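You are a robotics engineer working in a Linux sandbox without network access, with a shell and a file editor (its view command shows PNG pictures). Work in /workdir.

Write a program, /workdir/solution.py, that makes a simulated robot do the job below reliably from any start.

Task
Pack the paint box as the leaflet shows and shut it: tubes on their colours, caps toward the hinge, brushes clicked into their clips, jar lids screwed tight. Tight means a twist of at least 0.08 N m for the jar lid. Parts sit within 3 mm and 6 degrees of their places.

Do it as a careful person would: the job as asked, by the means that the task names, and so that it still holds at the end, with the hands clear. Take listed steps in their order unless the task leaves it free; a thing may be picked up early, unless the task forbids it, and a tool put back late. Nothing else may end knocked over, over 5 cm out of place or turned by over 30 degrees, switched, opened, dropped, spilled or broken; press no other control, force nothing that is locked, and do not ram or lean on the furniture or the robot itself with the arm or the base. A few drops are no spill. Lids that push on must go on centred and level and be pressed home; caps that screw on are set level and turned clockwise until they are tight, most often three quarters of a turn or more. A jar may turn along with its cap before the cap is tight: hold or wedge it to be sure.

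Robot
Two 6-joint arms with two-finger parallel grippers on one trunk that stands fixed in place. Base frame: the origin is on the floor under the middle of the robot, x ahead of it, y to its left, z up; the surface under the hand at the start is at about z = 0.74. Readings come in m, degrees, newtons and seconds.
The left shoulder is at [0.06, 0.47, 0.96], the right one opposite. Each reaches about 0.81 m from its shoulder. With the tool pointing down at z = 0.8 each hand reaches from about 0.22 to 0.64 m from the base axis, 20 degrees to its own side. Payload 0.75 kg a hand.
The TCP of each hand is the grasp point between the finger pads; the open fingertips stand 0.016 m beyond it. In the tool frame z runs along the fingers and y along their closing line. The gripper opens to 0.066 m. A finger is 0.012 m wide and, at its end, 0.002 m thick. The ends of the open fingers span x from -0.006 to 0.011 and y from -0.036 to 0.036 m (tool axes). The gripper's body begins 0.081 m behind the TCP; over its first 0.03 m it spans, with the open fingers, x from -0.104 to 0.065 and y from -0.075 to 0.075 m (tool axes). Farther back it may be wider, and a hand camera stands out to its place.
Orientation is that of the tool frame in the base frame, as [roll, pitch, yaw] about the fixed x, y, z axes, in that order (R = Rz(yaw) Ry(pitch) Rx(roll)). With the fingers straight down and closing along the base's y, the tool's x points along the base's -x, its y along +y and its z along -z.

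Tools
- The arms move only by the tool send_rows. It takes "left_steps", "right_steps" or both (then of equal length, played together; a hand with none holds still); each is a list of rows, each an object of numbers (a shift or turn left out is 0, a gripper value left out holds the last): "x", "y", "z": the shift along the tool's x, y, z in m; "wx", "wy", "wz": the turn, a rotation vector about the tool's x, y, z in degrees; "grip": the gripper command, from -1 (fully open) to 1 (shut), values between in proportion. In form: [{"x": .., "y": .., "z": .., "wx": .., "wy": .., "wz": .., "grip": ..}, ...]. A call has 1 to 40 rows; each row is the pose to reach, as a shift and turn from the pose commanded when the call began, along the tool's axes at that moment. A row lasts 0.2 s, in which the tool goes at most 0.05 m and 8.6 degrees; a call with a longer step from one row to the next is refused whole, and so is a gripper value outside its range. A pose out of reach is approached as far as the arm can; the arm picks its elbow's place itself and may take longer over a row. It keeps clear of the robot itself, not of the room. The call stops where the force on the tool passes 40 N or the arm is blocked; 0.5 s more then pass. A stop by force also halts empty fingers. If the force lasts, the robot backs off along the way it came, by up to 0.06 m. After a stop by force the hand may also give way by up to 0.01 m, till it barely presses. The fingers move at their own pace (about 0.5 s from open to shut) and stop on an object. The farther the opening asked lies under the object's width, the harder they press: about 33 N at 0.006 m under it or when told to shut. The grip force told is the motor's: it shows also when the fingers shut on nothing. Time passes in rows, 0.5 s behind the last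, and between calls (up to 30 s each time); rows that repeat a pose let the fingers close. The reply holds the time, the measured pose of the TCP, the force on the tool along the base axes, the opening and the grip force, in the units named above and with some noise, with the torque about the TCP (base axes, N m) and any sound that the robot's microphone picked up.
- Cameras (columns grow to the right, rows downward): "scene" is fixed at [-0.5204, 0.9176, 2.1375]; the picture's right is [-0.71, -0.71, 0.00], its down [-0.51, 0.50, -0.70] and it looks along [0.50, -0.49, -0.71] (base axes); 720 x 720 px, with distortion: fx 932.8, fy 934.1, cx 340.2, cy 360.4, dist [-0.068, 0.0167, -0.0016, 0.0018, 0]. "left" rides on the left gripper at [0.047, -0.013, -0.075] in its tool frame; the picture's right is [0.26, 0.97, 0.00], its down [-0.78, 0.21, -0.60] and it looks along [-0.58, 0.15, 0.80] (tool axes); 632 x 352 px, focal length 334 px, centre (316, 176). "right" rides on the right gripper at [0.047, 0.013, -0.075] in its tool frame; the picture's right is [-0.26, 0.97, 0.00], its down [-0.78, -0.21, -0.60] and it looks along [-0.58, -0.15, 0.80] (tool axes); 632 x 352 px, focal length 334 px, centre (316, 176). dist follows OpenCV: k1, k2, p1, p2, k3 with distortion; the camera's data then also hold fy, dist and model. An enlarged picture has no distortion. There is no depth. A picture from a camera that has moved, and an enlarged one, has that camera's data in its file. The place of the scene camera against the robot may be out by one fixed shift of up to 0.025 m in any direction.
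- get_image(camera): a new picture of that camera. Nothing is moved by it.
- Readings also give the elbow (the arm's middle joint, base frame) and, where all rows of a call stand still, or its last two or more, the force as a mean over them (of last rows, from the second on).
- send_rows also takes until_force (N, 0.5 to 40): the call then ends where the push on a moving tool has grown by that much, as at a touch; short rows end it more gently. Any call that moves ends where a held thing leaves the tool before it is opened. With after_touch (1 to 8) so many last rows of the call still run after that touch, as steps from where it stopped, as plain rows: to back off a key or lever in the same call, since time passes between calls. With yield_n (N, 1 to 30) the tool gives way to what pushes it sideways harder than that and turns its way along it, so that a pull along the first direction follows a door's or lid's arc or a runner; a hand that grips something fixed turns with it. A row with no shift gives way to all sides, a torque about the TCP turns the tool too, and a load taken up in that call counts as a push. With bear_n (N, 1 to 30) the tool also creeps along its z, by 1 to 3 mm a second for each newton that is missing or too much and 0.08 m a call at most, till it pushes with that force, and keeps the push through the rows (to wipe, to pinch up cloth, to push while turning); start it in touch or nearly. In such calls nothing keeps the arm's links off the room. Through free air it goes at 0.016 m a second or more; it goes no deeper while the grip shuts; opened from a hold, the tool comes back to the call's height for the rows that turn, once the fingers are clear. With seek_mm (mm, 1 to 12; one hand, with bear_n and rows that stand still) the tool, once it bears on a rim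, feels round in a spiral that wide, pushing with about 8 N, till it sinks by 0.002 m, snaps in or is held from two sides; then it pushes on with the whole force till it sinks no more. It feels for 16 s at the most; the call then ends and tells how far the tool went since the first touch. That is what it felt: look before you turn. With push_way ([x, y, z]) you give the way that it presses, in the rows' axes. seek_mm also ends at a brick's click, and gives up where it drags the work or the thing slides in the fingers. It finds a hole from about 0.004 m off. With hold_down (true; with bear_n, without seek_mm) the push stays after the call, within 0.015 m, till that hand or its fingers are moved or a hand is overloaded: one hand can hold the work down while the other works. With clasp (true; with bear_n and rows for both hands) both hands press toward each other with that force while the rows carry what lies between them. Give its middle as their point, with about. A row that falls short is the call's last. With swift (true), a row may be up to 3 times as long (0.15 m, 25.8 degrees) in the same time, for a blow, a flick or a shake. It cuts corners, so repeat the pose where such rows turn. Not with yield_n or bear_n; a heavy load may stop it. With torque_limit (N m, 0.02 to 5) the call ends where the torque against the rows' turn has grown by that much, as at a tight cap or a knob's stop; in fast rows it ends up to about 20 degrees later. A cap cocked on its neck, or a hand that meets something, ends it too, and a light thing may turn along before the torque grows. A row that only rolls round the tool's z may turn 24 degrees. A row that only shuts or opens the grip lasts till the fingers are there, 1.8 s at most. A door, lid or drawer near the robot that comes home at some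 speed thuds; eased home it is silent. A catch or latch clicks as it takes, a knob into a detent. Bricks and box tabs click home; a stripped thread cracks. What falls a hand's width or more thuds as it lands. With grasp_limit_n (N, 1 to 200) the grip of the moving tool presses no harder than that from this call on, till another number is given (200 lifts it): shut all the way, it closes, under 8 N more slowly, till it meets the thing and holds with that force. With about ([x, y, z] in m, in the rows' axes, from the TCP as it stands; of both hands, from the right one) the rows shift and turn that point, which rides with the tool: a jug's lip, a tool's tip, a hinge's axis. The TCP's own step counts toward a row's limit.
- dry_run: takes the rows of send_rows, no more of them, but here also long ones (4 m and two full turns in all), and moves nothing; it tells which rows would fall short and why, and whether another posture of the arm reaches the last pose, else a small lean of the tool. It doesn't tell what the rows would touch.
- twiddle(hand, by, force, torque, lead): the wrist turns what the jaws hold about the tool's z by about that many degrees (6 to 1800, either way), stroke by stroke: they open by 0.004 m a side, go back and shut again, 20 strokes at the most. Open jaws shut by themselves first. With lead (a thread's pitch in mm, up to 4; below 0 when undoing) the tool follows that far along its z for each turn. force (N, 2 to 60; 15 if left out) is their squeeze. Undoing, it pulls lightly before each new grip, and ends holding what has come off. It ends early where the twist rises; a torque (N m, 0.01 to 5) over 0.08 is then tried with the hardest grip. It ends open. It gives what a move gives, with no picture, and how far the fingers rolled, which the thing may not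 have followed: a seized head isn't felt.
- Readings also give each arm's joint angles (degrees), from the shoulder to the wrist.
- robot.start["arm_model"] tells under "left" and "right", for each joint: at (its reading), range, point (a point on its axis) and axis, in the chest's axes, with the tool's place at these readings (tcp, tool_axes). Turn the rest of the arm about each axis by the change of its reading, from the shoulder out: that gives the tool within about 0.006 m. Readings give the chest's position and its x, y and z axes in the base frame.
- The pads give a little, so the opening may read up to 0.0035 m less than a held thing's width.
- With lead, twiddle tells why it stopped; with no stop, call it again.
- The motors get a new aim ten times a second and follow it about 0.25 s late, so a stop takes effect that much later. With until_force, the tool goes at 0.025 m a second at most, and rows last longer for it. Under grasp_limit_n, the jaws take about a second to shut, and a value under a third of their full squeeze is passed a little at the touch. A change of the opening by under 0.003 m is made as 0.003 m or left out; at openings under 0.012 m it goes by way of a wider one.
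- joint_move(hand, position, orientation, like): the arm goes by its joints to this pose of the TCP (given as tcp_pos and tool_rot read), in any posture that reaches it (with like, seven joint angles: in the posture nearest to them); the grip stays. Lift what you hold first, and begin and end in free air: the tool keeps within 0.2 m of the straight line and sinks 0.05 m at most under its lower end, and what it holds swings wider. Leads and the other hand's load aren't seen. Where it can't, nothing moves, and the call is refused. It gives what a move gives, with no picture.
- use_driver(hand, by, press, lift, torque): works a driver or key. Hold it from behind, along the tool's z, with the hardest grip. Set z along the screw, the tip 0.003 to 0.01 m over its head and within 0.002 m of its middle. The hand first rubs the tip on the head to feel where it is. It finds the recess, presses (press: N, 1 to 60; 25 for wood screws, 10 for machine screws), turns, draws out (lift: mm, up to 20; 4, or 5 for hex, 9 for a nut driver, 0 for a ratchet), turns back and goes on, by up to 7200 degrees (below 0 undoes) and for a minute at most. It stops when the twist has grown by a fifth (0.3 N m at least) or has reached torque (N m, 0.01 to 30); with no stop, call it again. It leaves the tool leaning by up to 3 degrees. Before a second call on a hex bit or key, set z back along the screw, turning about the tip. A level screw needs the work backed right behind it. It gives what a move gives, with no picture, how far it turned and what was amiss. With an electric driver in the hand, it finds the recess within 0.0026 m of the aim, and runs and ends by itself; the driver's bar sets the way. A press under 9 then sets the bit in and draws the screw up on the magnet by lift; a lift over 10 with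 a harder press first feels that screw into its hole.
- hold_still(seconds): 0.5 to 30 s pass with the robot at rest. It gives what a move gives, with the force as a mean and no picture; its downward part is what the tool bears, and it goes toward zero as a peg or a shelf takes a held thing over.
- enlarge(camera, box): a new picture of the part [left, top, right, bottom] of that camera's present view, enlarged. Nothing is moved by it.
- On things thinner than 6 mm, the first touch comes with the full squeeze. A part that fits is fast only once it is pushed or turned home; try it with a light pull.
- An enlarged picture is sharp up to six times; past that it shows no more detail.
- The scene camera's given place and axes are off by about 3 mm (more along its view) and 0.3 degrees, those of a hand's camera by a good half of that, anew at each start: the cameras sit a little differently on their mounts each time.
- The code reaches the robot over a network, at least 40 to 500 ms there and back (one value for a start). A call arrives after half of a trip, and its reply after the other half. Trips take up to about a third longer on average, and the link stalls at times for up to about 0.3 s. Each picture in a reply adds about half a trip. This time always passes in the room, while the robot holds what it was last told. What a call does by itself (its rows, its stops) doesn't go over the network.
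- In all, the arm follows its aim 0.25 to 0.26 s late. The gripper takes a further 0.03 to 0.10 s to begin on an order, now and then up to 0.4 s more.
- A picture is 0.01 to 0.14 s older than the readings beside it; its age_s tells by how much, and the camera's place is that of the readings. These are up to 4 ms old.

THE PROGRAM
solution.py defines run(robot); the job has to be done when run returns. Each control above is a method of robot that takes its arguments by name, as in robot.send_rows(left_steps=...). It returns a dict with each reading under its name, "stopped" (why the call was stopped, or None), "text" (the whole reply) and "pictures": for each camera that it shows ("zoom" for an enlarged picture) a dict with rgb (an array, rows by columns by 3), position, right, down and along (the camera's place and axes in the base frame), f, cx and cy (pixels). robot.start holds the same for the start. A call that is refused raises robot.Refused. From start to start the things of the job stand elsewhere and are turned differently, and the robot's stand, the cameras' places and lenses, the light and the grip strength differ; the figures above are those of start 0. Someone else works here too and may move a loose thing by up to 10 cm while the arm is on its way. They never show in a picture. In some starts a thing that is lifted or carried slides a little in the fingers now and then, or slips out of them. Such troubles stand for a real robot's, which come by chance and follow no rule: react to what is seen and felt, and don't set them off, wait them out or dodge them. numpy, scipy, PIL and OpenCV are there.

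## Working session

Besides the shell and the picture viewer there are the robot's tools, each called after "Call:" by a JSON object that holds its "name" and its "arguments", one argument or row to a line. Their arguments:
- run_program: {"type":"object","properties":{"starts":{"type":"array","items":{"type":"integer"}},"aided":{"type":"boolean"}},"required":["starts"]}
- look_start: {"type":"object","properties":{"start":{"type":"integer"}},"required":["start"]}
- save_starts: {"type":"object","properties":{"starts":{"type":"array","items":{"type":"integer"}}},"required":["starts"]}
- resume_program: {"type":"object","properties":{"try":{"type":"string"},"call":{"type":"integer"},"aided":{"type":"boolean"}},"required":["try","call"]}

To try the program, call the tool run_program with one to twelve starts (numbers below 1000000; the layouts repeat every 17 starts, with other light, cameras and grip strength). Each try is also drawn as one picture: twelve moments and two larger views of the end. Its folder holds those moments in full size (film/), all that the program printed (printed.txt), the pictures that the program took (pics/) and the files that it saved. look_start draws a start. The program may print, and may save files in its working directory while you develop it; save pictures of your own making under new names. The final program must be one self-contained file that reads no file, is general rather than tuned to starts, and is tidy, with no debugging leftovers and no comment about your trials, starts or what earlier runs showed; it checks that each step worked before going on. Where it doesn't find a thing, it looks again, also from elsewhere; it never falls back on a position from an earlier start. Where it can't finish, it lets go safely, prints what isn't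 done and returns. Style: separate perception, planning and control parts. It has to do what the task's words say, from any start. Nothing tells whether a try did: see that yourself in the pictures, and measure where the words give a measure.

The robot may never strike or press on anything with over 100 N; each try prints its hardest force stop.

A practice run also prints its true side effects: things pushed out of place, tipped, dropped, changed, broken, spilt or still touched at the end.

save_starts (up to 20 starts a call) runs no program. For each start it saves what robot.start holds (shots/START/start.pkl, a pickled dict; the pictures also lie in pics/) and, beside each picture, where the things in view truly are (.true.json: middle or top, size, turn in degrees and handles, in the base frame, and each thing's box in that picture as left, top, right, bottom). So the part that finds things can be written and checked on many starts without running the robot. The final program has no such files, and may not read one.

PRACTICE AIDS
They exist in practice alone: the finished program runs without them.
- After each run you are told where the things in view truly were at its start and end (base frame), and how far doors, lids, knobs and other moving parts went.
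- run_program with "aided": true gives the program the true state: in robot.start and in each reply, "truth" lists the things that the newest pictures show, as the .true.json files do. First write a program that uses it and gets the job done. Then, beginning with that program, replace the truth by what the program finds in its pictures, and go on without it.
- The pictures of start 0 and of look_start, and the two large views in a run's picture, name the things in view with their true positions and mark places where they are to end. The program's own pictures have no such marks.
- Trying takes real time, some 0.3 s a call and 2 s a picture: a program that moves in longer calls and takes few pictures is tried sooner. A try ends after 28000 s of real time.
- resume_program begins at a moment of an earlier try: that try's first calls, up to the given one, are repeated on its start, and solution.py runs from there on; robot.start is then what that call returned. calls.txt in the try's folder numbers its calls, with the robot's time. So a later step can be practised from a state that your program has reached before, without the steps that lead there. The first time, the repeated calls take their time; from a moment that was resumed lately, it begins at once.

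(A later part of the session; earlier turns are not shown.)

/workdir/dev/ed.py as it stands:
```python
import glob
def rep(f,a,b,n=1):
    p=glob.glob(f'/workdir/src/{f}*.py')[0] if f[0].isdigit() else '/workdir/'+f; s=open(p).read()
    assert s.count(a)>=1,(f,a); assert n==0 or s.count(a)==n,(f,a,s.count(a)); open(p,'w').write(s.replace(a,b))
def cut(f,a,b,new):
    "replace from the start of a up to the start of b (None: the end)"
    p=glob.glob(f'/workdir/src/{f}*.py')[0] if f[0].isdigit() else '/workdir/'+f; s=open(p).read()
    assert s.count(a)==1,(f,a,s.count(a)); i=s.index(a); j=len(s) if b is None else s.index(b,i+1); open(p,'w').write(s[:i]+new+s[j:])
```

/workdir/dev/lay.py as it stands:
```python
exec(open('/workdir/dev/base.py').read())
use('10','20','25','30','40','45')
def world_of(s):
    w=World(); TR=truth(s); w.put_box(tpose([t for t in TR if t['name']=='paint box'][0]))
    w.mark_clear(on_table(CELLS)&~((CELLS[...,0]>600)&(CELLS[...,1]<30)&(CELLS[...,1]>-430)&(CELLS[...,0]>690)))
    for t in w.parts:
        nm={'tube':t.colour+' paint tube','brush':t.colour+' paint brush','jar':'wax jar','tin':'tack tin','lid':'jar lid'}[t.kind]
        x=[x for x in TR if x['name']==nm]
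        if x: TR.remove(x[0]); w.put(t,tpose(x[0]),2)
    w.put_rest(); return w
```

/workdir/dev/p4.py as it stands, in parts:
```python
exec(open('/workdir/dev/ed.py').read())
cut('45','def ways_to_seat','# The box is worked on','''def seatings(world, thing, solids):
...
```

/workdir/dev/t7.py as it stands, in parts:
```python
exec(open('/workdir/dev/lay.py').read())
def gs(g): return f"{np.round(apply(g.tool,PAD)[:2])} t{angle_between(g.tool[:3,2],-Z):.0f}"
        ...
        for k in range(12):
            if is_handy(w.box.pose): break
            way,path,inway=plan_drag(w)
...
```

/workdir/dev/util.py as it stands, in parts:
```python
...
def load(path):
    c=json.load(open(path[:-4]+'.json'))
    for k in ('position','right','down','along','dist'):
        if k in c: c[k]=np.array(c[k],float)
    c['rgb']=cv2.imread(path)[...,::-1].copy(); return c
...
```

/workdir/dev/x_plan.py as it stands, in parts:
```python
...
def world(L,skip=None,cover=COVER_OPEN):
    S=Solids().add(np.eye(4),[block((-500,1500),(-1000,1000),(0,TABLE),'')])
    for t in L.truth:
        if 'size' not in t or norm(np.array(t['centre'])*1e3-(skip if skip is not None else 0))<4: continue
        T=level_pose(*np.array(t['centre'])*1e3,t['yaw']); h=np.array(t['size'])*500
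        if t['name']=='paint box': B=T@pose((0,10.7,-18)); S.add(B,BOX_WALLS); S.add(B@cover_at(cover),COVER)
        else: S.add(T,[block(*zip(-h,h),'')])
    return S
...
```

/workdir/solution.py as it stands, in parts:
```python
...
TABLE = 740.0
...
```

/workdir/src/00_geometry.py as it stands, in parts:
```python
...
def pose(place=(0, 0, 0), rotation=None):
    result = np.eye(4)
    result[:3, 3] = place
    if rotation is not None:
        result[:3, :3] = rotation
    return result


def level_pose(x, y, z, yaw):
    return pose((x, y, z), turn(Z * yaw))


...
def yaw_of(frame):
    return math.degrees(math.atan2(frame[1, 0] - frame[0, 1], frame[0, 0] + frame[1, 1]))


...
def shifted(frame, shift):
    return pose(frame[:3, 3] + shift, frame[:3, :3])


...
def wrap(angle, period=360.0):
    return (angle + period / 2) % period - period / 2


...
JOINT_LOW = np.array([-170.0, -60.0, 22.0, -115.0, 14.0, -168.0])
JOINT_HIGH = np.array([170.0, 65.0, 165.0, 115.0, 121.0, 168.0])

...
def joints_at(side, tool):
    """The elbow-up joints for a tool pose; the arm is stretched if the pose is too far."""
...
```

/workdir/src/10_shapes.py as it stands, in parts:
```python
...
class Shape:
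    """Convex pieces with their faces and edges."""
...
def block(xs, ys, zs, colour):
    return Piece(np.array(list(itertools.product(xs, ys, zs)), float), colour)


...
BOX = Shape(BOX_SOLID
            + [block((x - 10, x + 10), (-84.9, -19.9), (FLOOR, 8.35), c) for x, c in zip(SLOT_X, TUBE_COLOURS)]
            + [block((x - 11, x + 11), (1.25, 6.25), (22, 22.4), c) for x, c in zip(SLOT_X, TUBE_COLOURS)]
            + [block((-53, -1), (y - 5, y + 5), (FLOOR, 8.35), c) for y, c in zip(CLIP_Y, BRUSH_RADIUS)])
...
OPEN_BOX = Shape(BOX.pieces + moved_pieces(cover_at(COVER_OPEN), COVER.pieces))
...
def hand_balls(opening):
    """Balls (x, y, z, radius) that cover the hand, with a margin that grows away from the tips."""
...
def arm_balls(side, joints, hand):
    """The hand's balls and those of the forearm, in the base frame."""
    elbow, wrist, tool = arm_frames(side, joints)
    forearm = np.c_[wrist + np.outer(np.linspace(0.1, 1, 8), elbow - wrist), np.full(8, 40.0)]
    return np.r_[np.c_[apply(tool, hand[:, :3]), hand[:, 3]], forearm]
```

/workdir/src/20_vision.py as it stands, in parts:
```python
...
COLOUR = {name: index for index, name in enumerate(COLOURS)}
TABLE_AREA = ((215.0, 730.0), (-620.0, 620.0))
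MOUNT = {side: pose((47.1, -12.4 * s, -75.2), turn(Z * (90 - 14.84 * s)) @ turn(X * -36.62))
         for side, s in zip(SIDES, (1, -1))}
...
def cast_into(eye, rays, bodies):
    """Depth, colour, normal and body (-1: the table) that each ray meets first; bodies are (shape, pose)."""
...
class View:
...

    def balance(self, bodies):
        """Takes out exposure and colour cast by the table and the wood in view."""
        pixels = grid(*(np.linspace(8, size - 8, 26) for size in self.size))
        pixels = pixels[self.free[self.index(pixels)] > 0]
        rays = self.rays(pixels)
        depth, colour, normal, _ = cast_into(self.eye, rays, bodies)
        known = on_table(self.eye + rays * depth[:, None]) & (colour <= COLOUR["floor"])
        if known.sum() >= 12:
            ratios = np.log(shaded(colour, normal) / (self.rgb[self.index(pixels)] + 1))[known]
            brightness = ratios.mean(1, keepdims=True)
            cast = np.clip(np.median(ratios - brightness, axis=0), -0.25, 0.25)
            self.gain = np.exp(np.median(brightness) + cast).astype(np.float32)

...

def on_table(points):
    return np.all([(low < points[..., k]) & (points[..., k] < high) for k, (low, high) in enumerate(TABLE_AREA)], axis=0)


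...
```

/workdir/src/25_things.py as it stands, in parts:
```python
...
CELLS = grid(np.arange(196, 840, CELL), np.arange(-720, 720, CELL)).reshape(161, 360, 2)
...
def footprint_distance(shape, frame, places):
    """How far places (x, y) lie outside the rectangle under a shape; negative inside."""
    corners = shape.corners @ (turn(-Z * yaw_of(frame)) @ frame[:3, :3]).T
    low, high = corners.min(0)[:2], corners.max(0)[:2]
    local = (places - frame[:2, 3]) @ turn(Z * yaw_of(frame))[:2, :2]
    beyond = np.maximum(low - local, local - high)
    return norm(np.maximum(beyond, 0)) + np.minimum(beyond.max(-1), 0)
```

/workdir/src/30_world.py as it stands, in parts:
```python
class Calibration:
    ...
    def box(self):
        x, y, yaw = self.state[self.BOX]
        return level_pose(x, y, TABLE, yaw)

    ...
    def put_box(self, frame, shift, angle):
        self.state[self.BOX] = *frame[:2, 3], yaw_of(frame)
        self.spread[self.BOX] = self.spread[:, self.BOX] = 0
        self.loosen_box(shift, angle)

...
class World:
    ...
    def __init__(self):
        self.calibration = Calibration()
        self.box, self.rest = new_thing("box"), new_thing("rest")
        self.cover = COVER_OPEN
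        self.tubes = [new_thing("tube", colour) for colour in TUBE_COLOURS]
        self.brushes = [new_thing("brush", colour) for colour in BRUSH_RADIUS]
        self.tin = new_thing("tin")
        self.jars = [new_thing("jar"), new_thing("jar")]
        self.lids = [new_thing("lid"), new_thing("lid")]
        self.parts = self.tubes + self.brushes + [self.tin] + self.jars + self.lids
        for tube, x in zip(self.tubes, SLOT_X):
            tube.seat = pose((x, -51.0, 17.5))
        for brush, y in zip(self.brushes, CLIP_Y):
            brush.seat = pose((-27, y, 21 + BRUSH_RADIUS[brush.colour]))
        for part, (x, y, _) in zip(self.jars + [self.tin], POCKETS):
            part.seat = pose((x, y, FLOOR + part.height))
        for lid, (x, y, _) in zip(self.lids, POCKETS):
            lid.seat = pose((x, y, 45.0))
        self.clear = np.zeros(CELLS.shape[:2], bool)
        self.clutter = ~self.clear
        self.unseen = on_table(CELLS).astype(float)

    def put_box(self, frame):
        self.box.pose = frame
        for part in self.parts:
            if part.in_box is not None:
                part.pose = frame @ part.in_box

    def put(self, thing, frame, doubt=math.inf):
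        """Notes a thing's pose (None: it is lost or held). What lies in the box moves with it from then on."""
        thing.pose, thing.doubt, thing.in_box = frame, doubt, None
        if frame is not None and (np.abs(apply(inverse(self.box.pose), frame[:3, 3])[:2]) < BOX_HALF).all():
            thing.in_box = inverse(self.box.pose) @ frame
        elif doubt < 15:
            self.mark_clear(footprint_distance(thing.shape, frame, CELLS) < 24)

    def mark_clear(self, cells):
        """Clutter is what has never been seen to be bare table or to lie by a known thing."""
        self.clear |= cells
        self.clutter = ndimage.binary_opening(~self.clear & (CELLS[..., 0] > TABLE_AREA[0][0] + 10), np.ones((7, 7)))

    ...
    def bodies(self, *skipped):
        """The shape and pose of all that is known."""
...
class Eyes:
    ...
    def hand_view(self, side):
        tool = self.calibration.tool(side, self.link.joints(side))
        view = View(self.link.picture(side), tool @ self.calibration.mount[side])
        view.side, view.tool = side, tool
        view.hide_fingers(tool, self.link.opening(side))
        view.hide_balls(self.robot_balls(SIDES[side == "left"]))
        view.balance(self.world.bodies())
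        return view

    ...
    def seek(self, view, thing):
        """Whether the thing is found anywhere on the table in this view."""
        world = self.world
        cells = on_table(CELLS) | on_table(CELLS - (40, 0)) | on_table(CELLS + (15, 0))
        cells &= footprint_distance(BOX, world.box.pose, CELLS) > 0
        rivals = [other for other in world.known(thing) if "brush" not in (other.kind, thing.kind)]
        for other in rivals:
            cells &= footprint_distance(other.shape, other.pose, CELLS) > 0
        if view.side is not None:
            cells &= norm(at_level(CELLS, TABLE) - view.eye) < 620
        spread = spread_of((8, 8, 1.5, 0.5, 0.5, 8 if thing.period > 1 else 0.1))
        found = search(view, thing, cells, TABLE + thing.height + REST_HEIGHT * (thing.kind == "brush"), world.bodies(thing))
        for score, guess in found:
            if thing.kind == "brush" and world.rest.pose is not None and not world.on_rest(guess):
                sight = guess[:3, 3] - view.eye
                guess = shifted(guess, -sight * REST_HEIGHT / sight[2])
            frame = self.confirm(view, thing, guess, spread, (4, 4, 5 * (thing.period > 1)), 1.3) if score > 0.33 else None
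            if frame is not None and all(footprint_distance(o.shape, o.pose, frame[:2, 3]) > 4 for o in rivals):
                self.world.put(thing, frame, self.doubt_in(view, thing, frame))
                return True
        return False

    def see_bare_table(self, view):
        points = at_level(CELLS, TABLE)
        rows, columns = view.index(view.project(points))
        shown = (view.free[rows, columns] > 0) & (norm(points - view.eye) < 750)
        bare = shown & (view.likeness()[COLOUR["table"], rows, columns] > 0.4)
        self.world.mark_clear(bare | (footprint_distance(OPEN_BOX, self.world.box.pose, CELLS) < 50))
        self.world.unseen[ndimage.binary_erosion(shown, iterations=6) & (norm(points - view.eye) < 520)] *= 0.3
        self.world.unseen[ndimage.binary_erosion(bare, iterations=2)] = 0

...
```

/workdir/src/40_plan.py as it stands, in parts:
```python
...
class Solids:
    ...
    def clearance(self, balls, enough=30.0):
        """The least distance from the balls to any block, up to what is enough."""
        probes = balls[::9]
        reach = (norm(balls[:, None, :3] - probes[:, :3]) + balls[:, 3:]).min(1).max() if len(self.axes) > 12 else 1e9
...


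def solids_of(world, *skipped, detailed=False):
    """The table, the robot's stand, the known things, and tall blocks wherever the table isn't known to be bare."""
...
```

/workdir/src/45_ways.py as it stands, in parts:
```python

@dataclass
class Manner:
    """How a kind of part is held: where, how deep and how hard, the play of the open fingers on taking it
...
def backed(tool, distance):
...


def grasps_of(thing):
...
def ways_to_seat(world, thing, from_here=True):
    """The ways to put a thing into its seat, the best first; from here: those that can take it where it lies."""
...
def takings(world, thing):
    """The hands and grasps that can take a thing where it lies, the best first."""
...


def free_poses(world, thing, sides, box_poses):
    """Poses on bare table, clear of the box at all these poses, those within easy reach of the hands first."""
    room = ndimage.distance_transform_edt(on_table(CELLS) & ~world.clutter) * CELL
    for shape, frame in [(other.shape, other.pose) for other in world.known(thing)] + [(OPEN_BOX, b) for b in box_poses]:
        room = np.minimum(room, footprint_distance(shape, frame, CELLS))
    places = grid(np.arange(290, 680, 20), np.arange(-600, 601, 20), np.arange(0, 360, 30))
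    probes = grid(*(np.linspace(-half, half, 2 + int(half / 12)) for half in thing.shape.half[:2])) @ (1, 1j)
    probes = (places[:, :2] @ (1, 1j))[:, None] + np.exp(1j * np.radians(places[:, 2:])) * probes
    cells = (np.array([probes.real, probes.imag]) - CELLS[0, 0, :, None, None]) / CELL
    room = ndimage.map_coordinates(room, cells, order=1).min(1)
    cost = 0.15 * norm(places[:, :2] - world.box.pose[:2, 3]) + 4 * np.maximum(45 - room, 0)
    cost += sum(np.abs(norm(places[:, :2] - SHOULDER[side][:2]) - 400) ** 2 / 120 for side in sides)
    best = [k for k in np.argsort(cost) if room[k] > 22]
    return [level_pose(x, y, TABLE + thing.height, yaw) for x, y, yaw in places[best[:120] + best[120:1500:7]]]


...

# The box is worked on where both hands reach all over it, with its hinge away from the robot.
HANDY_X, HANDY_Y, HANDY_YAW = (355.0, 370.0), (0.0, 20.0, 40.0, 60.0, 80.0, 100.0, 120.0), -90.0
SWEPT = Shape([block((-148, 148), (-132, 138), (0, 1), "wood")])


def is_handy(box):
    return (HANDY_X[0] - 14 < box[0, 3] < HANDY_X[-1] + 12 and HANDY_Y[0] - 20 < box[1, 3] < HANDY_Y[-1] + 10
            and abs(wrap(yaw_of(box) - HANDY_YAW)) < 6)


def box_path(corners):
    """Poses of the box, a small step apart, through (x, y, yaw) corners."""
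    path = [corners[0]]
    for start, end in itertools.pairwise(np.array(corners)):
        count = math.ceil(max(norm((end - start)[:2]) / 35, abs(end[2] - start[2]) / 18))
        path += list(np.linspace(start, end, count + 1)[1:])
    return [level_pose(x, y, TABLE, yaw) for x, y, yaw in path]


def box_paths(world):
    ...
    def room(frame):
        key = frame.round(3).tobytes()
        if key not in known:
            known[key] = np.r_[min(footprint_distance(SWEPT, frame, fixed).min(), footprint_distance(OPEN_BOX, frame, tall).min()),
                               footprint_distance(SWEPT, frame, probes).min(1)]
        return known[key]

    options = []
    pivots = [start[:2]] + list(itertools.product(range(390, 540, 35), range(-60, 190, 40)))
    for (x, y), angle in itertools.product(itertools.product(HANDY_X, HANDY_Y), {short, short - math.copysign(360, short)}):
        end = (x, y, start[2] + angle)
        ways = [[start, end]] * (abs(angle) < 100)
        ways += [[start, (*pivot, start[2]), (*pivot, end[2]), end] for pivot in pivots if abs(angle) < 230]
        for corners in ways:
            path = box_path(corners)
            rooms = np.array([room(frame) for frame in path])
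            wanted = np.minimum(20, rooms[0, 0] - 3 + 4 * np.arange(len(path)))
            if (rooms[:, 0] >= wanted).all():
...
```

View /workdir/tmp/a.png

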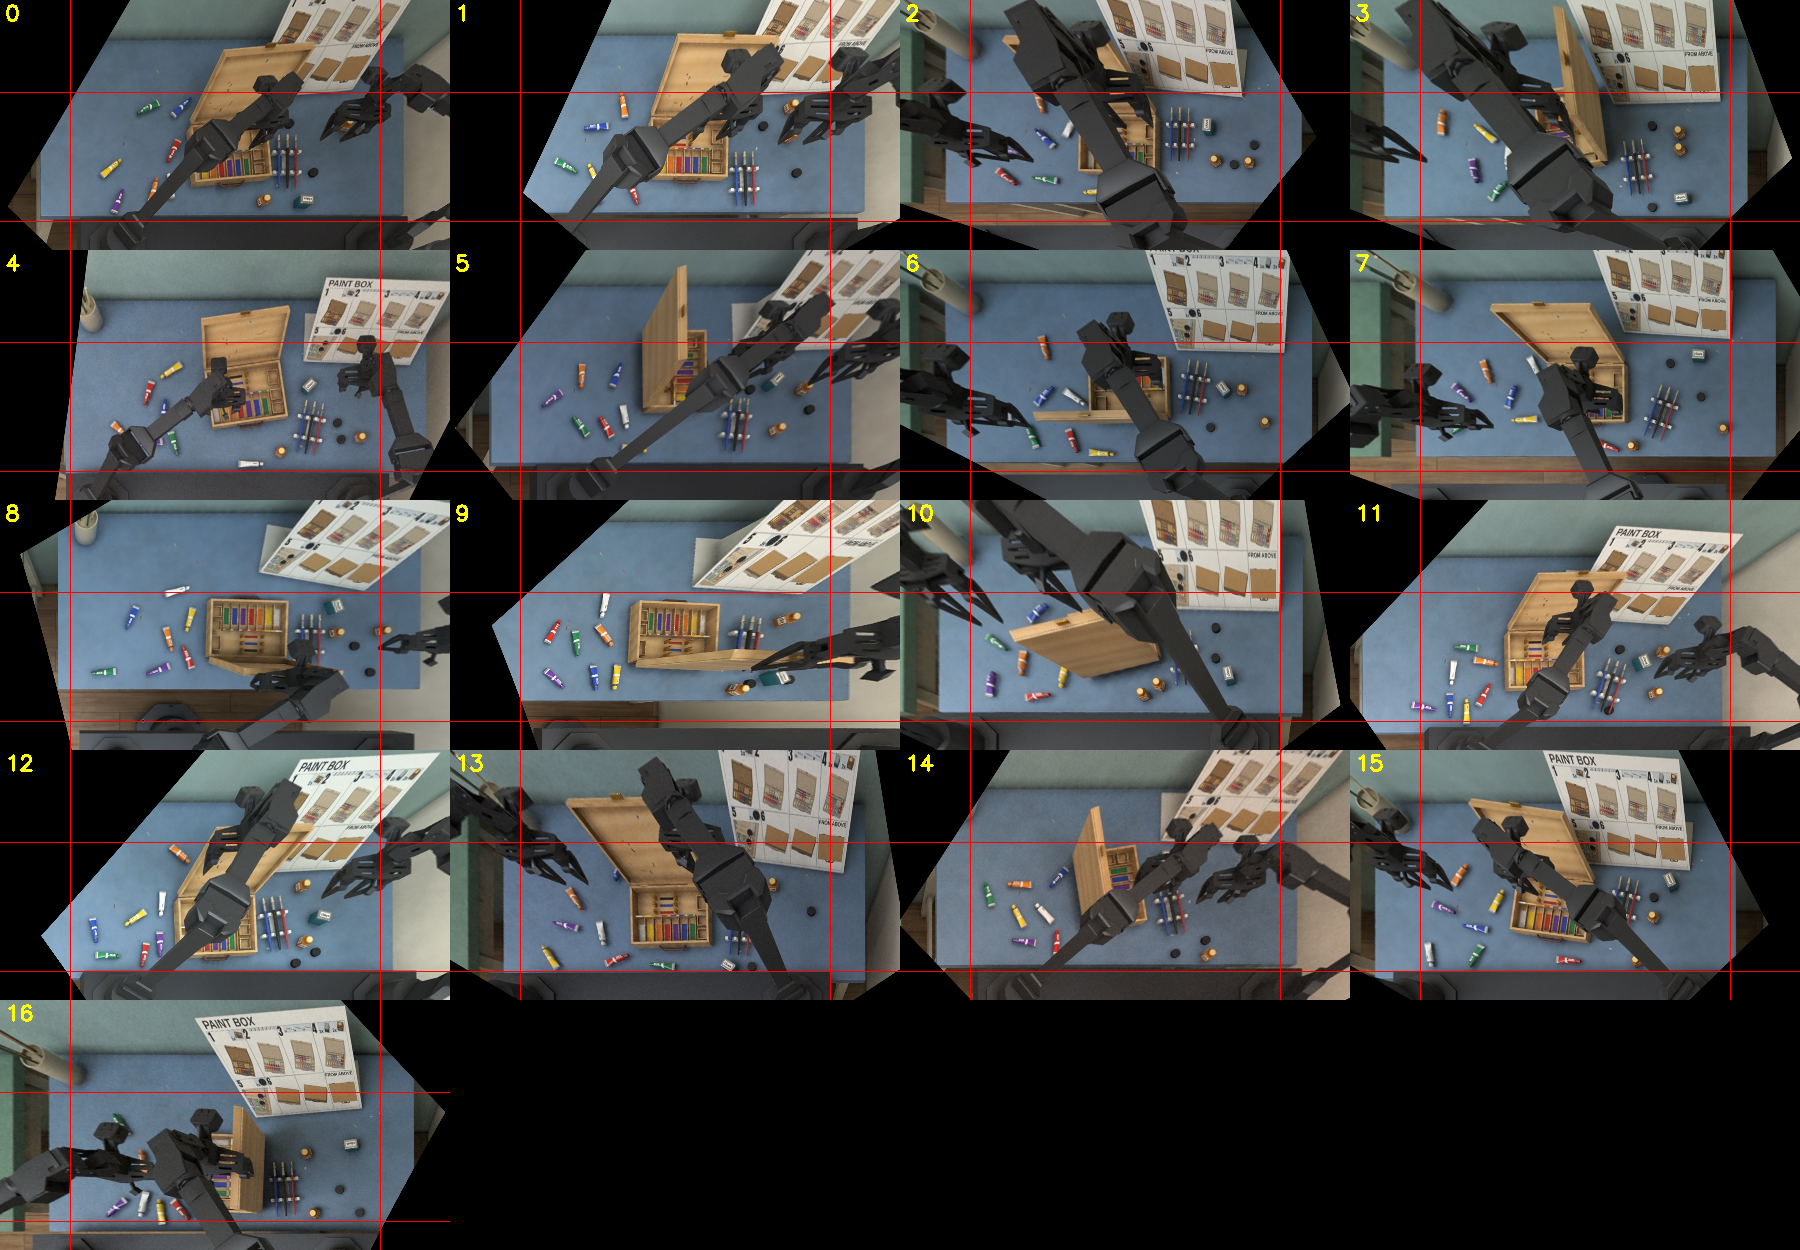

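```bash
cd /workdir && python3 - <<'EOF'
import pickle
s=pickle.load(open('shots/8/start.pkl','rb'))
print(s.keys())
for sd in ('left','right'):
    m=s['arm_model'][sd]
    print([ (j['at'],j['range']) for j in m['joints']] if 'joints' in m else m)
print(s['text'][:1500])
EOF
cat dev/replay.py; ls runs | tail -30
```

```text
dict_keys(['stopped', 'text', 'time', 'left_tcp_pos', 'left_tool_rot', 'left_contact_force', 'left_wrist_torque', 'left_grip_width', 'left_finger_force', 'left_joint angles', 'left_elbow', 'right_tcp_pos', 'right_tool_rot', 'right_contact_force', 'right_wrist_torque', 'right_grip_width', 'right_finger_force', 'right_joint angles', 'right_elbow', 'chest position', 'chest axes', 'pictures', 'arm_model'])
{'at': [56.09, 36.92, 0.0, 49.61, 0.16, 94.36, 56.0], 'range': [[-175.0, 175.0], [-104.0, 70.0], [0.0, 0.0], [2.0, 178.0], [-175.0, 175.0], [-105.0, 126.0], [-175.0, 175.0]], 'point': [[0.06, 0.47, -0.048], [0.06, 0.47, 0.0], [0.06, 0.47, 0.0], [0.1871, 0.2809, 0.2041], [0.2984, 0.1152, 0.2162], [0.3541, 0.0324, 0.2222], [0.353, 0.0336, 0.1175]], 'axis': [[0.0, 0.0, -1.0], [0.83, 0.5578, 0.0], [0.0, 0.0, 0.0], [0.83, 0.5578, 0.0], [-0.5568, 0.8284, -0.0606], [0.8301, 0.5577, -0.0028], [0.011, -0.0113, 0.9999]], 'slides': [False, False, False, False, False, False, False], 'tcp': [0.352, 0.0346, 0.0225], 'tool_axes': [[-0.9999, 0.001, 0.0102], [0.0011, 0.9999, 0.0113], [-0.0102, 0.0113, -0.9999]]}
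{'at': [19.04, 14.82, 0.0, 80.98, -0.09, 84.91, 19.03], 'range': [[-175.0, 175.0], [-104.0, 70.0], [0.0, 0.0], [2.0, 178.0], [-175.0, 175.0], [-105.0, 126.0], [-175.0, 175.0]], 'point': [[0.06, -0.47, -0.0481], [0.06, -0.47, 0.0], [0.06, -0.47, 0.0], [0.187, -0.4262, 0.2748], [0.3751, -0.3613, 0.2546], [0.4691, -0.3288, 0.2445], [0.4679, -0.3294, 0.1397]], 'axis': [[0.0, 0.0, 1.0], [-0.3262, 0.9453, 0.0], [0.0, 0.0, 0.0], [-0.3262, 0.9453, 0.0], [0.9405, 0.3245, -0.1011], [-0.3263, 0.9453, -0.0016], [-0.0111, -0.0055, -0.9999]], 'slides': [False, False, False, False, False, False, False], 'tcp': [0.467, -0.33, 0.0447], 'tool_axes': [[-0.9999, 0.0005, 0.0103], [0.0005, 1.0, -0.0055], [-0.0103, -0.0055, -0.9999]]}
time: 0.0
left_tcp_pos: [0.3519, 0.0345, 0.9825]
left_tool_rot: [179.4, -0.6, 179.9]
left_contact_force: [-0.5, -0.4, 0.3]
left_wrist_torque: [0.04, -0.01, 0.01]
left_grip_width: 0.0659
left_finger_force: 0.1
left_joint angles: [56.1, 36.9, 0.0, 49.6, 0.2, 94.4, 56.0]
left_elbow: [0.1869, 0.281, 1.1639]
right_tcp_pos: [0.467, -0.3303, 1.0046]
right_tool_rot: [-179.7, -0.6, 180.0]
right_contact_force: [-1.0, 0.1, -0.1]
right_wrist_torque: [0.01, 0.0, 0.01]
right_grip_width: 0.0659
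right_finger_force: 0.1
right_joint angles: [19.0, 14.8, 0.0, 81.0, -0.1, 84.9, 19.0]
right_elbow: [0.187, -0.426, 1.235]
chest position: [0.0001, -0.0, 0.9599]
chest axes: [[1.0, 0.0, 0.0], [0.0, 1.0, 0.0], [0.0, 0.0, 1.0]]
exec(open('/workdir/dev/base.py').read())
use('10','20','25','30','40','50')
class FakeLink(Link):
    def __init__(s): pass
    def picture(s,c): return s.pic
    def enlarged(s,c,b): return s.pic
class Run:
    def __init__(s,name):
        s.dir=glob.glob(f'/workdir/runs/{name}')[0]; s.snaps=pickle.load(open(s.dir+'/snaps.pkl','rb'))
        files=sorted(f for f in glob.glob(s.dir+'/pics/*.png') if not os.path.basename(f).startswith('000'))
        files.sort(key=lambda f:int(os.path.basename(f).split('_')[0]))
        pos=[json.load(open(f[:-4]+'.json'))['position'] for f in files]; k=0
        for sn in s.snaps:
            j=k
            while j<len(files) and norm(np.array(pos[j])-sn['pos'])>2e-4: j+=1
            sn['file']=files[j] if j<len(files) else None
            if j<len(files): k=j+1
    def index(s,n): return [i for i,x in enumerate(s.snaps) if x['n']==n][0]
    def state(s,i,final_cal=False,blank=False):
        sn=s.snaps[i]; link=FakeLink(); link.readings=sn['readings']; link.pic=raw(sn['file']); w=World()
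        link.start={'pictures':{'scene':raw(s.dir+'/pics/000_scene.png')}}
        c=w.calibration; c.state,c.spread,c.mount=copy.deepcopy((s.snaps[-1] if final_cal else sn)['cal'])
        for t,(p,d,ib,pk,seat) in zip([w.box,w.rest]+w.parts,sn['things']):
            if not blank or t is w.box: t.pose,t.doubt,t.in_box,t.packed,t.seat=p,d,ib,pk,seat
        if final_cal: w.put_box(c.box)
        w.cover=sn['cover']; w.clear=np.unpackbits(sn['clear'])[:w.clear.size].reshape(w.clear.shape)>0
        return sn,w,Eyes(link,w)
    def view(s,i,**k):
        sn,w,e=s.state(i,**k)
        return sn,w,e,(e.hand_view(sn['cam']) if sn['cam']!='scene' else e.scene_view((470,0),430))
def tname(t): return {'tube':t.colour+' paint tube','brush':t.colour+' paint brush','jar':'wax jar','tin':'tack tin','lid':'jar lid','box':'paint box','rest':'-'}[t.kind]
def tru(truth,t,frame=None):
    ts=[tpose(x) for x in truth if x['name']==tname(t)]
    if not ts: return None
    return ts[0] if frame is None else min(ts,key=lambda T:norm(T[:3,3]-frame[:3,3]))
def terr(truth,t,frame):
    T=None if frame is None else tru(truth,t,frame)
    return None if T is None else np.r_[frame[:3,3]-T[:3,3],wrap(yaw_of(frame)-yaw_of(T),t.period)]
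def crop(v,im,k,T,r):
    u=(v.project(T[:3,3])+.5)*k; r=int(r*v.focal/norm(T[:3,3]-v.eye)*k); x,y=int(u[0]),int(u[1])
    im=cv2.copyMakeBorder(im,2000,2000,2000,2000,0); return im[2000+y-r:2000+y+r,2000+x-r:2000+x+r]
002_start1
003_start13
004_start1
004_start13
004_start4
004_start8
005_start12
006_start1
007_start13
008_start13
009_start13
010_start12
011_start13
011_start3
011_start9
012_start12
013_start12
014_start12
015_start12
016_start12
017_start12
018_start12
019_start12
019_start6
020_start12
020_start6
021_start12
```

```bash
cd /workdir && cat > tmp/e.py <<'EOF'
exec(open('/workdir/dev/ed.py').read())
rep('00','[170.0, 65.0, 165.0','[170.0, 68.5, 165.0')
rep('20','TABLE_AREA = ((215.0, 730.0), (-620.0, 620.0))\n','')
rep('20','''    def balance(self, bodies):''','''    def balance(self, world):''')
rep('20','''        depth, colour, normal, _ = cast_into(self.eye, rays, bodies)
        known = on_table(self.eye + rays * depth[:, None]) & (colour <= COLOUR["floor"])''','''        depth, colour, normal, _ = cast_into(self.eye, rays, world.bodies())
        known = world.on_table(self.eye + rays * depth[:, None]) & (colour <= COLOUR["floor"])''')
cut('20','def on_table(points)','@dataclass\nclass Outline','')
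rep('30','view.balance(self.world.bodies())','view.balance(self.world)',2)
rep('30','''        self.unseen = on_table(CELLS).astype(float)
''','''        self.edge, self.sightings = 215.0, np.zeros((2, len(CELLS)))
        self.unseen = self.on_table(CELLS).astype(float)

    def on_table(self, points, margin=0.0):
        """Whether points lie over the part of the table that the arms can work on, or within a margin of it."""
        x, y = points[..., 0], points[..., 1]
        return (x > self.edge - margin) & (x < max(730.0, self.edge + 440) + margin) & (np.abs(y) < 620 + margin)

    def note_table(self, shown, bare):
        """The table's near edge is the nearest row of cells in which a good share has shown its colour."""
        self.sightings += np.array([shown, bare])[..., np.abs(CELLS[0, :, 1]) < 600].sum(2)
        rows = ndimage.binary_opening(self.sightings[1] > 0.25 * self.sightings[0] + 10, np.ones(6))
        if rows.any():
            self.edge = CELLS[rows.argmax(), 0, 0]
        if self.sightings[0, max(rows.argmax() - 5, 0)] > 60:
            self.unseen[CELLS[..., 0] < self.edge + 10] = 0
        self.mark_clear(bare | (footprint_distance(OPEN_BOX, self.box.pose, CELLS) < 50))
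''')
rep('30','(CELLS[..., 0] > TABLE_AREA[0][0] + 10)','(CELLS[..., 0] > self.edge + 20)')
rep('30','''        cells = on_table(CELLS) | on_table(CELLS - (40, 0)) | on_table(CELLS + (15, 0))
        cells &= footprint_distance(BOX, world.box.pose, CELLS) > 0
''','''        cells = world.on_table(CELLS, 30) & (footprint_distance(BOX, world.box.pose, CELLS) > 0)
''')
rep('30','''        self.world.mark_clear(bare | (footprint_distance(OPEN_BOX, self.world.box.pose, CELLS) < 50))
''','''        self.world.note_table(shown, bare)
''')
rep('45','distance_transform_edt(on_table(CELLS) &','distance_transform_edt(world.on_table(CELLS) &')
cut('45','# The box is worked on','def box_path(','''# The box is worked on where both hands reach all over it, with its hinge away from the robot.
HANDY_Y, HANDY_YAW = (-20.0, 0.0, 20.0, 40.0, 60.0, 80.0, 100.0, 120.0), -90.0
SWEPT = Shape([block((-148, 148), (-132, 138), (0, 1), "wood")])


def handy_x(world):
    return max(355.0, world.edge + 100) + np.array([0.0, 15.0])


def is_handy(world):
    (near, far), box = handy_x(world), world.box.pose
    return (near - 14 < box[0, 3] < far + 12 and HANDY_Y[0] - 10 < box[1, 3] < HANDY_Y[-1] + 10
            and abs(wrap(yaw_of(box) - HANDY_YAW)) < 6)


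''')
rep('45','''list(itertools.product(range(390, 540, 35), range(-60, 190, 40)))''','''list(itertools.product(handy_x(world)[0] + np.arange(35, 180, 35), range(-60, 190, 40)))''')
rep('45','itertools.product(HANDY_X, HANDY_Y)','itertools.product(handy_x(world), HANDY_Y)')
rep('dev/lay.py',"    w.mark_clear(on_table(CELLS)&~((CELLS[...,0]>600)&(CELLS[...,1]<30)&(CELLS[...,1]>-430)&(CELLS[...,0]>690)))","    w.edge=EDGE[s]; w.mark_clear(w.on_table(CELLS,100)&~((CELLS[...,1]<(30,170)[s in(8,9)])&(CELLS[...,1]>-480)&(CELLS[...,0]>w.edge+445)))")
rep('dev/lay.py',"def world_of","EDGE=[235,235,235,225,230,245,250,275,345,295,245,210,200,212,235,215,200]\ndef world_of")
rep('dev/t7.py',"is_handy(w.box.pose)","is_handy(w)")
EOF
python3 tmp/e.py; (python3 dev/t7.py 8 9 7 0 1 3 4 5 > tmp/o1 2>&1 &  python3 dev/t7.py 6 10 13 15 16 2 14 > tmp/o2 2>&1; wait; cat tmp/o1 tmp/o2)
```

```text
== 8 [569.31 -45.63] 88 missing []
  aside yellow tube [610. 170.] -> ('left', array([470., 380.]), '[-0.  7.] t24') 3s
  aside red tube [461. 178.] -> ('left', array([490., 520.]), '[0. 8.] t0') 6s
  drag right [-144.    0.] t0 8 of 14 [515. -20.] -19 9s
  drag right [  7. -65.] t0 4 of 4 [460.  20.] -90 11s
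  FAIL AttributeError("'NoneType' object has no attribute 'goal'") ['[relay white tube [722. 221.] None]']
== 9 [533.31  70.56] 87 missing []
  aside yellow tube [374. 274.] -> ('left', array([430., 480.]), '[0. 7.] t36') 3s
  drag left [144. -21.] t15 5 of 14 [430.  60.] 52 7s
  drag right [-92. -16.] t0 3 of 9 [430.  60.] -2 10s
  drag left [  7. -16.] t0 6 of 6 [410.  40.] -90 12s
   l20 l0 l0 l0 l0 l0 l8 r26 r25 r28 r8 r0 r0 r0 r0 ('left', [-1, 195, 45, -1]) 17s
== 7 [524.7 -67. ] -90 missing []
  aside white tube [635. 151.] -> ('left', array([430., 320.]), '[-0.  7.] t25') 2s
  aside yellow tube [429. 190.] -> ('left', array([450., 520.]), '[0. 8.] t0') 4s
  aside red tube [ 324. -134.] -> ('right', array([ 530., -260.]), '[0. 8.] t0') 6s
  drag right [ 40. -16.] t0 5 of 5 [390.  40.] -90 8s
   l16 l0 l0 r14 l0 l24 l8 r20 r26 r28 r35 r0 r0 r0 r12 ('left', [-1, 195, 45, -1]) 12s
== 0 [466.66   5.93] -85 missing []
  aside red tube [486. 217.] -> ('left', array([430., 340.]), '[-0.  7.] t12') 2s
  aside jar [ 283. -132.] -> ('right', array([ 450., -400.]), '[0. 0.] t0') 4s
  drag right [  7. -65.] t0 3 of 3 [370.  40.] -90 6s
   [relay white tube [344. 230.] [470. 540.]] l16 l0 l0 l0 l8 l35 l14 r17 r26 r28 r8 r0 r0 r12 r0 ('left', [-1, 195, 45, -1]) 12s
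== 1 [468.7  -34.19] -91 missing []
  aside red tube [310. 172.] -> ('left', array([310., 200.]), '[0. 8.] t0') 3s
  drag right [  7. -16.] t0 3 of 3 [370.   0.] -90 5s
   l16 l0 l24 l0 l8 l0 l8 r15 r15 r17 r16 r0 r25 r0 r0 ('left', [-1, 195, 45, -1]) 10s
== 3 [562.3  -14.62] -173 missing []
  aside red tube [314. -95.] -> ('right', array([ 310., -180.]), '[0. 8.] t0') 2s
  aside blue tube [308.  95.] -> ('left', array([470., 460.]), '[0. 8.] t0') 5s
  drag left [ 40. -64.] t15 6 of 6 [370.  20.] -90 6s
   l16 l0 l0 r8 l0 l0 l8 r15 r17 r20 r8 r0 r0 r0 r12 ('left', [-1, 195, 45, -1]) 13s
== 4 [498.6  -76.51] -82 missing []
  aside white tube [229. -98.] -> ('right', array([ 490., -420.]), '[0. 8.] t8') 3s
  drag right [  7. -16.] t0 5 of 5 [370.   0.] -90 5s
   r20 l12 l0 l0 l0 l0 l8 r15 r15 r17 r8 r0 r0 r0 r0 ('left', [-1, 195, 45, -1]) 9s
== 5 [576.81  27.7 ] 1 missing []
  aside white tube [412. 216.] -> ('left', array([470., 360.]), '[-0.  7.] t35') 2s
  aside yellow tube [282. 181.] -> ('left', array([430., 480.]), '[0. 8.] t0') 4s
  drag left [-92. -17.] t15 6 of 6 [370.  40.] -90 6s
   l16 l0 l0 l0 l0 l14 l0 r17 r20 r28 r8 r0 r0 r0 r0 ('left', [-1, 195, 45, -1]) 10s
== 6 [515.3  -43.19] 91 missing ['lid']
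  aside white tube [485. 179.] -> ('left', array([490., 440.]), '[0. 8.] t0') 3s
  aside yellow tube [268.  76.] -> ('left', array([510., 560.]), '[-0.  8.] t8') 6s
  aside red tube [317. 188.] -> ('left', array([370., 580.]), '[0. 8.] t0') 9s
  aside blue tube [492. 297.] -> ('left', array([310., 420.]), '[0. 8.] t0') 11s
  drag left [144. -78.] t30 14 of 20 [460. 140.] -126 14s
  drag left [  7. -16.] t0 4 of 4 [370.  40.] -90 15s
   l16 l0 l24 l0 l0 l0 l0 r17 r25 r25 r8 r0 r0 r0 ('left', [-1, 195, 45, -1]) 19s
== 10 [511.62  24.41] 104 missing []
  aside white tube [495. 259.] -> ('left', array([430., 340.]), '[0. 8.] t0') 3s
  aside yellow tube [373. 236.] -> ('left', array([450., 540.]), '[0. 8.] t0') 7s
  aside jar [294. -81.] -> ('right', array([ 470., -460.]), '[-0. -0.] t8') 10s
  drag left [144. -20.] t0 13 of 16 [425. 100.] -107 14s
  drag left [  7. -16.] t0 2 of 2 [370.  60.] -90 16s
   l16 l0 l0 l0 l0 l8 l0 r26 r26 r28 r8 r0 r0 r0 r0 ('left', [-1, 195, 45, -1]) 20s
== 13 [423.7    6.19] -89 missing []
  aside green tube [240.  51.] -> ('left', array([370., 200.]), '[-0.  8.] t8') 3s
  drag left [-26. -16.] t0 2 of 2 [355.   0.] -90 6s
   l16 l12 l0 l0 l0 l12 l8 r8 r15 r17 r25 r0 r0 r12 r0 ('left', [-1, 195, 45, -1]) 14s
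== 15 [450.6   62.51] -98 missing []
  aside red tube [251.  13.] -> ('left', array([490., 380.]), '[0. 8.] t8') 3s
  drag left [  7. -16.] t0 3 of 3 [355.  40.] -90 6s
   l16 l0 l0 l0 l0 l0 l12 r17 r17 r25 r8 r0 r25 r0 r0 ('left', [-1, 195, 45, -1]) 11s
== 16 [406.63 -35.69] 178 missing []
  aside white tube [292. 309.] -> ('left', array([450., 400.]), '[0. 8.] t0') 3s
  aside yellow tube [262. 241.] -> ('left', array([450., 480.]), '[-0.  7.] t12') 6s
  aside orange tube [453. 308.] -> ('left', array([450., 560.]), '[0. 8.] t0') 9s
  aside red tube [269. 164.] -> ('left', array([470., 340.]), '[0. 8.] t0') 11s
  aside blue tube [413. 190.] -> ('left', array([290., 320.]), '[0. 8.] t0') 14s
  drag left [  7. -65.] t0 12 of 12 [355.  40.] -90 17s
   l16 l0 l0 l0 l8 l0 l0 r17 r17 r28 r8 r16 r0 r12 r0 ('left', [-1, 195, 45, -1]) 25s
== 2 [502.7   13.81] -91 missing []
  aside yellow tube [324. 115.] -> ('left', array([450., 320.]), '[0. 8.] t0') 2s
  drag left [-26. -65.] t0 4 of 4 [370.  40.] -90 5s
   [relay white tube [585. 222.] [450. 580.]] l16 l0 l24 l0 l0 l0 l0 r17 r20 r20 r8 r0 r0 r0 r0 ('left', [-1, 195, 45, -1]) 11s
== 14 [521.33  59.57] 9 missing []
  aside white tube [433. 314.] -> ('left', array([410., 520.]), '[0. 8.] t0') 2s
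  aside red tube [318. 266.] -> ('left', array([350., 540.]), '[-0.  9.] t25') 4s
  aside blue tube [576. 258.] -> ('left', array([610., 440.]), '[-0.  7.] t36') 7s
  aside tin [ 634. -145.] -> ('right', array([ 430., -320.]), '[-0. -1.] t35') 10s
  drag left [-92. -16.] t0 11 of 11 [370.  60.] -90 11s
  FAIL AttributeError("'NoneType' object has no attribute 'goal'") ['l20', 'l0', 'l0', 'l0', 'l0', 'l0', 'l0', 'r26', 'r25', 'r28', 'r8', 'r8', '[relay jar [ 655. -219.] None]']
```

```bash
cd /workdir && sed -i 's/w.edge+445/w.edge+480/' dev/lay.py && cat > dev/t8.py <<'EOF'
exec(open('/workdir/dev/lay.py').read())
w=world_of(8); t=w.tubes[0]; w.put_box(level_pose(460,20,TABLE,-90)); w.put(w.tubes[1],None); w.put(w.tubes[3],None)
so=solids_of(w,t,detailed=True)
for g in grasps_of(t):
    T=t.pose@g.tool; qs=[joints_at('left',x) for x in (backed(T,BACK),T,shifted(T,Z*55))]
    if min(map(joint_room,qs))>-3: print(round(g.cost,1),qs[1],round(min(map(joint_room,qs)),1),[round(so.clearance(arm_balls('left',q,hand_balls(g.opening)),9),1) for q in qs])
print(len(list(takings(w,t))), len(list(ways_to_seat(w,t,False))))
EOF
python3 dev/t8.py
```

```text
5.7 [-20.2   67.83  40.79  -6.71  34.77  64.35] 0.7 [-21.1, -8.0, -22.2]
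5.5 [-15.67  70.3   37.27 -30.54  40.06  83.3 ] -1.8 [9.0, -0.9, -0.6]
7.4 [-16.69  65.86  48.35 -34.56  28.21  91.9 ] 2.6 [9.0, -4.1, -10.3]
7.8 [-12.47  70.69  41.36 -53.04  39.5  104.84] -2.2 [9.0, -1.2, 9.0]
9.6 [-13.27  67.32  50.11 -62.41  31.48 119.66] 1.2 [9.0, -2.3, 9.0]
5.7 [ -19.66   67.26   42.42   -7.47   33.78 -114.52] 1.2 [9.0, -1.5, 9.0]
5.5 [-15.16  70.12  38.33 -31.42  39.56 -95.35] -1.6 [9.0, -0.6, 9.0]
7.4 [-16.15  65.9   48.94 -35.77  27.98 -86.49] 2.6 [9.0, -1.8, 9.0]
7.8 [-12.    71.09  41.39 -53.61  39.58 -74.19] -2.6 [9.0, -9.9, 9.0]
9.6 [-12.76  67.82  49.91 -62.94  31.74 -59.45] 0.7 [9.0, -12.1, 9.0]
0 14
```

```bash
cd /workdir && sed -i 's/w.put_box(level_pose(460,20,TABLE,-90)); //' dev/t8.py && python3 dev/t8.py; python3 dev/t7.py 8 14
```

```text
5.7 [-20.2   67.83  40.79  -6.71  34.77  64.35] 0.7 [9.0, -1.6, 9.0]
5.5 [-15.67  70.3   37.27 -30.54  40.06  83.3 ] -1.8 [9.0, -0.9, 9.0]
7.4 [-16.69  65.86  48.35 -34.56  28.21  91.9 ] 2.6 [9.0, -2.0, 9.0]
7.8 [-12.47  70.69  41.36 -53.04  39.5  104.84] -2.2 [9.0, -1.2, 9.0]
9.6 [-13.27  67.32  50.11 -62.41  31.48 119.66] 1.2 [9.0, -2.3, 9.0]
5.7 [ -19.66   67.26   42.42   -7.47   33.78 -114.52] 1.2 [9.0, -1.5, 9.0]
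5.5 [-15.16  70.12  38.33 -31.42  39.56 -95.35] -1.6 [9.0, -0.6, 9.0]
7.4 [-16.15  65.9   48.94 -35.77  27.98 -86.49] 2.6 [9.0, -1.8, 9.0]
7.8 [-12.    71.09  41.39 -53.61  39.58 -74.19] -2.6 [9.0, -9.9, 9.0]
9.6 [-12.76  67.82  49.91 -62.94  31.74 -59.45] 0.7 [9.0, -12.1, 9.0]
0 0
== 8 [569.31 -45.63] 88 missing []
  aside yellow tube [610. 170.] -> ('left', array([470., 380.]), '[-0.  7.] t24') 3s
  aside red tube [461. 178.] -> ('left', array([490., 520.]), '[0. 8.] t0') 6s
  drag right [-144.    0.] t0 6 of 15 [550.  20.] 17 9s
  drag right [-92. -64.] t15 3 of 9 [550.  20.] -37 11s
  drag left [-92. -16.] t0 3 of 3 [445.  20.] -90 12s
  FAIL AttributeError("'NoneType' object has no attribute 'goal'") ['[relay white tube [722. 221.] None]']
== 14 [521.33  59.57] 9 missing []
  aside white tube [433. 314.] -> ('left', array([410., 520.]), '[0. 8.] t0') 2s
  aside red tube [318. 266.] -> ('left', array([350., 540.]), '[-0.  9.] t25') 4s
  aside blue tube [576. 258.] -> ('left', array([650., 320.]), '[-0.  7.] t36') 6s
  aside tin [ 634. -145.] -> ('right', array([ 430., -320.]), '[-0. -1.] t35') 8s
  drag left [-92. -16.] t0 11 of 11 [370.  60.] -90 9s
   l16 l0 l0 l0 l0 l12 l0 r26 r25 r28 r8 r8 r25 r0 r0 ('left', [-1, 195, 45, -1]) 13s
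```

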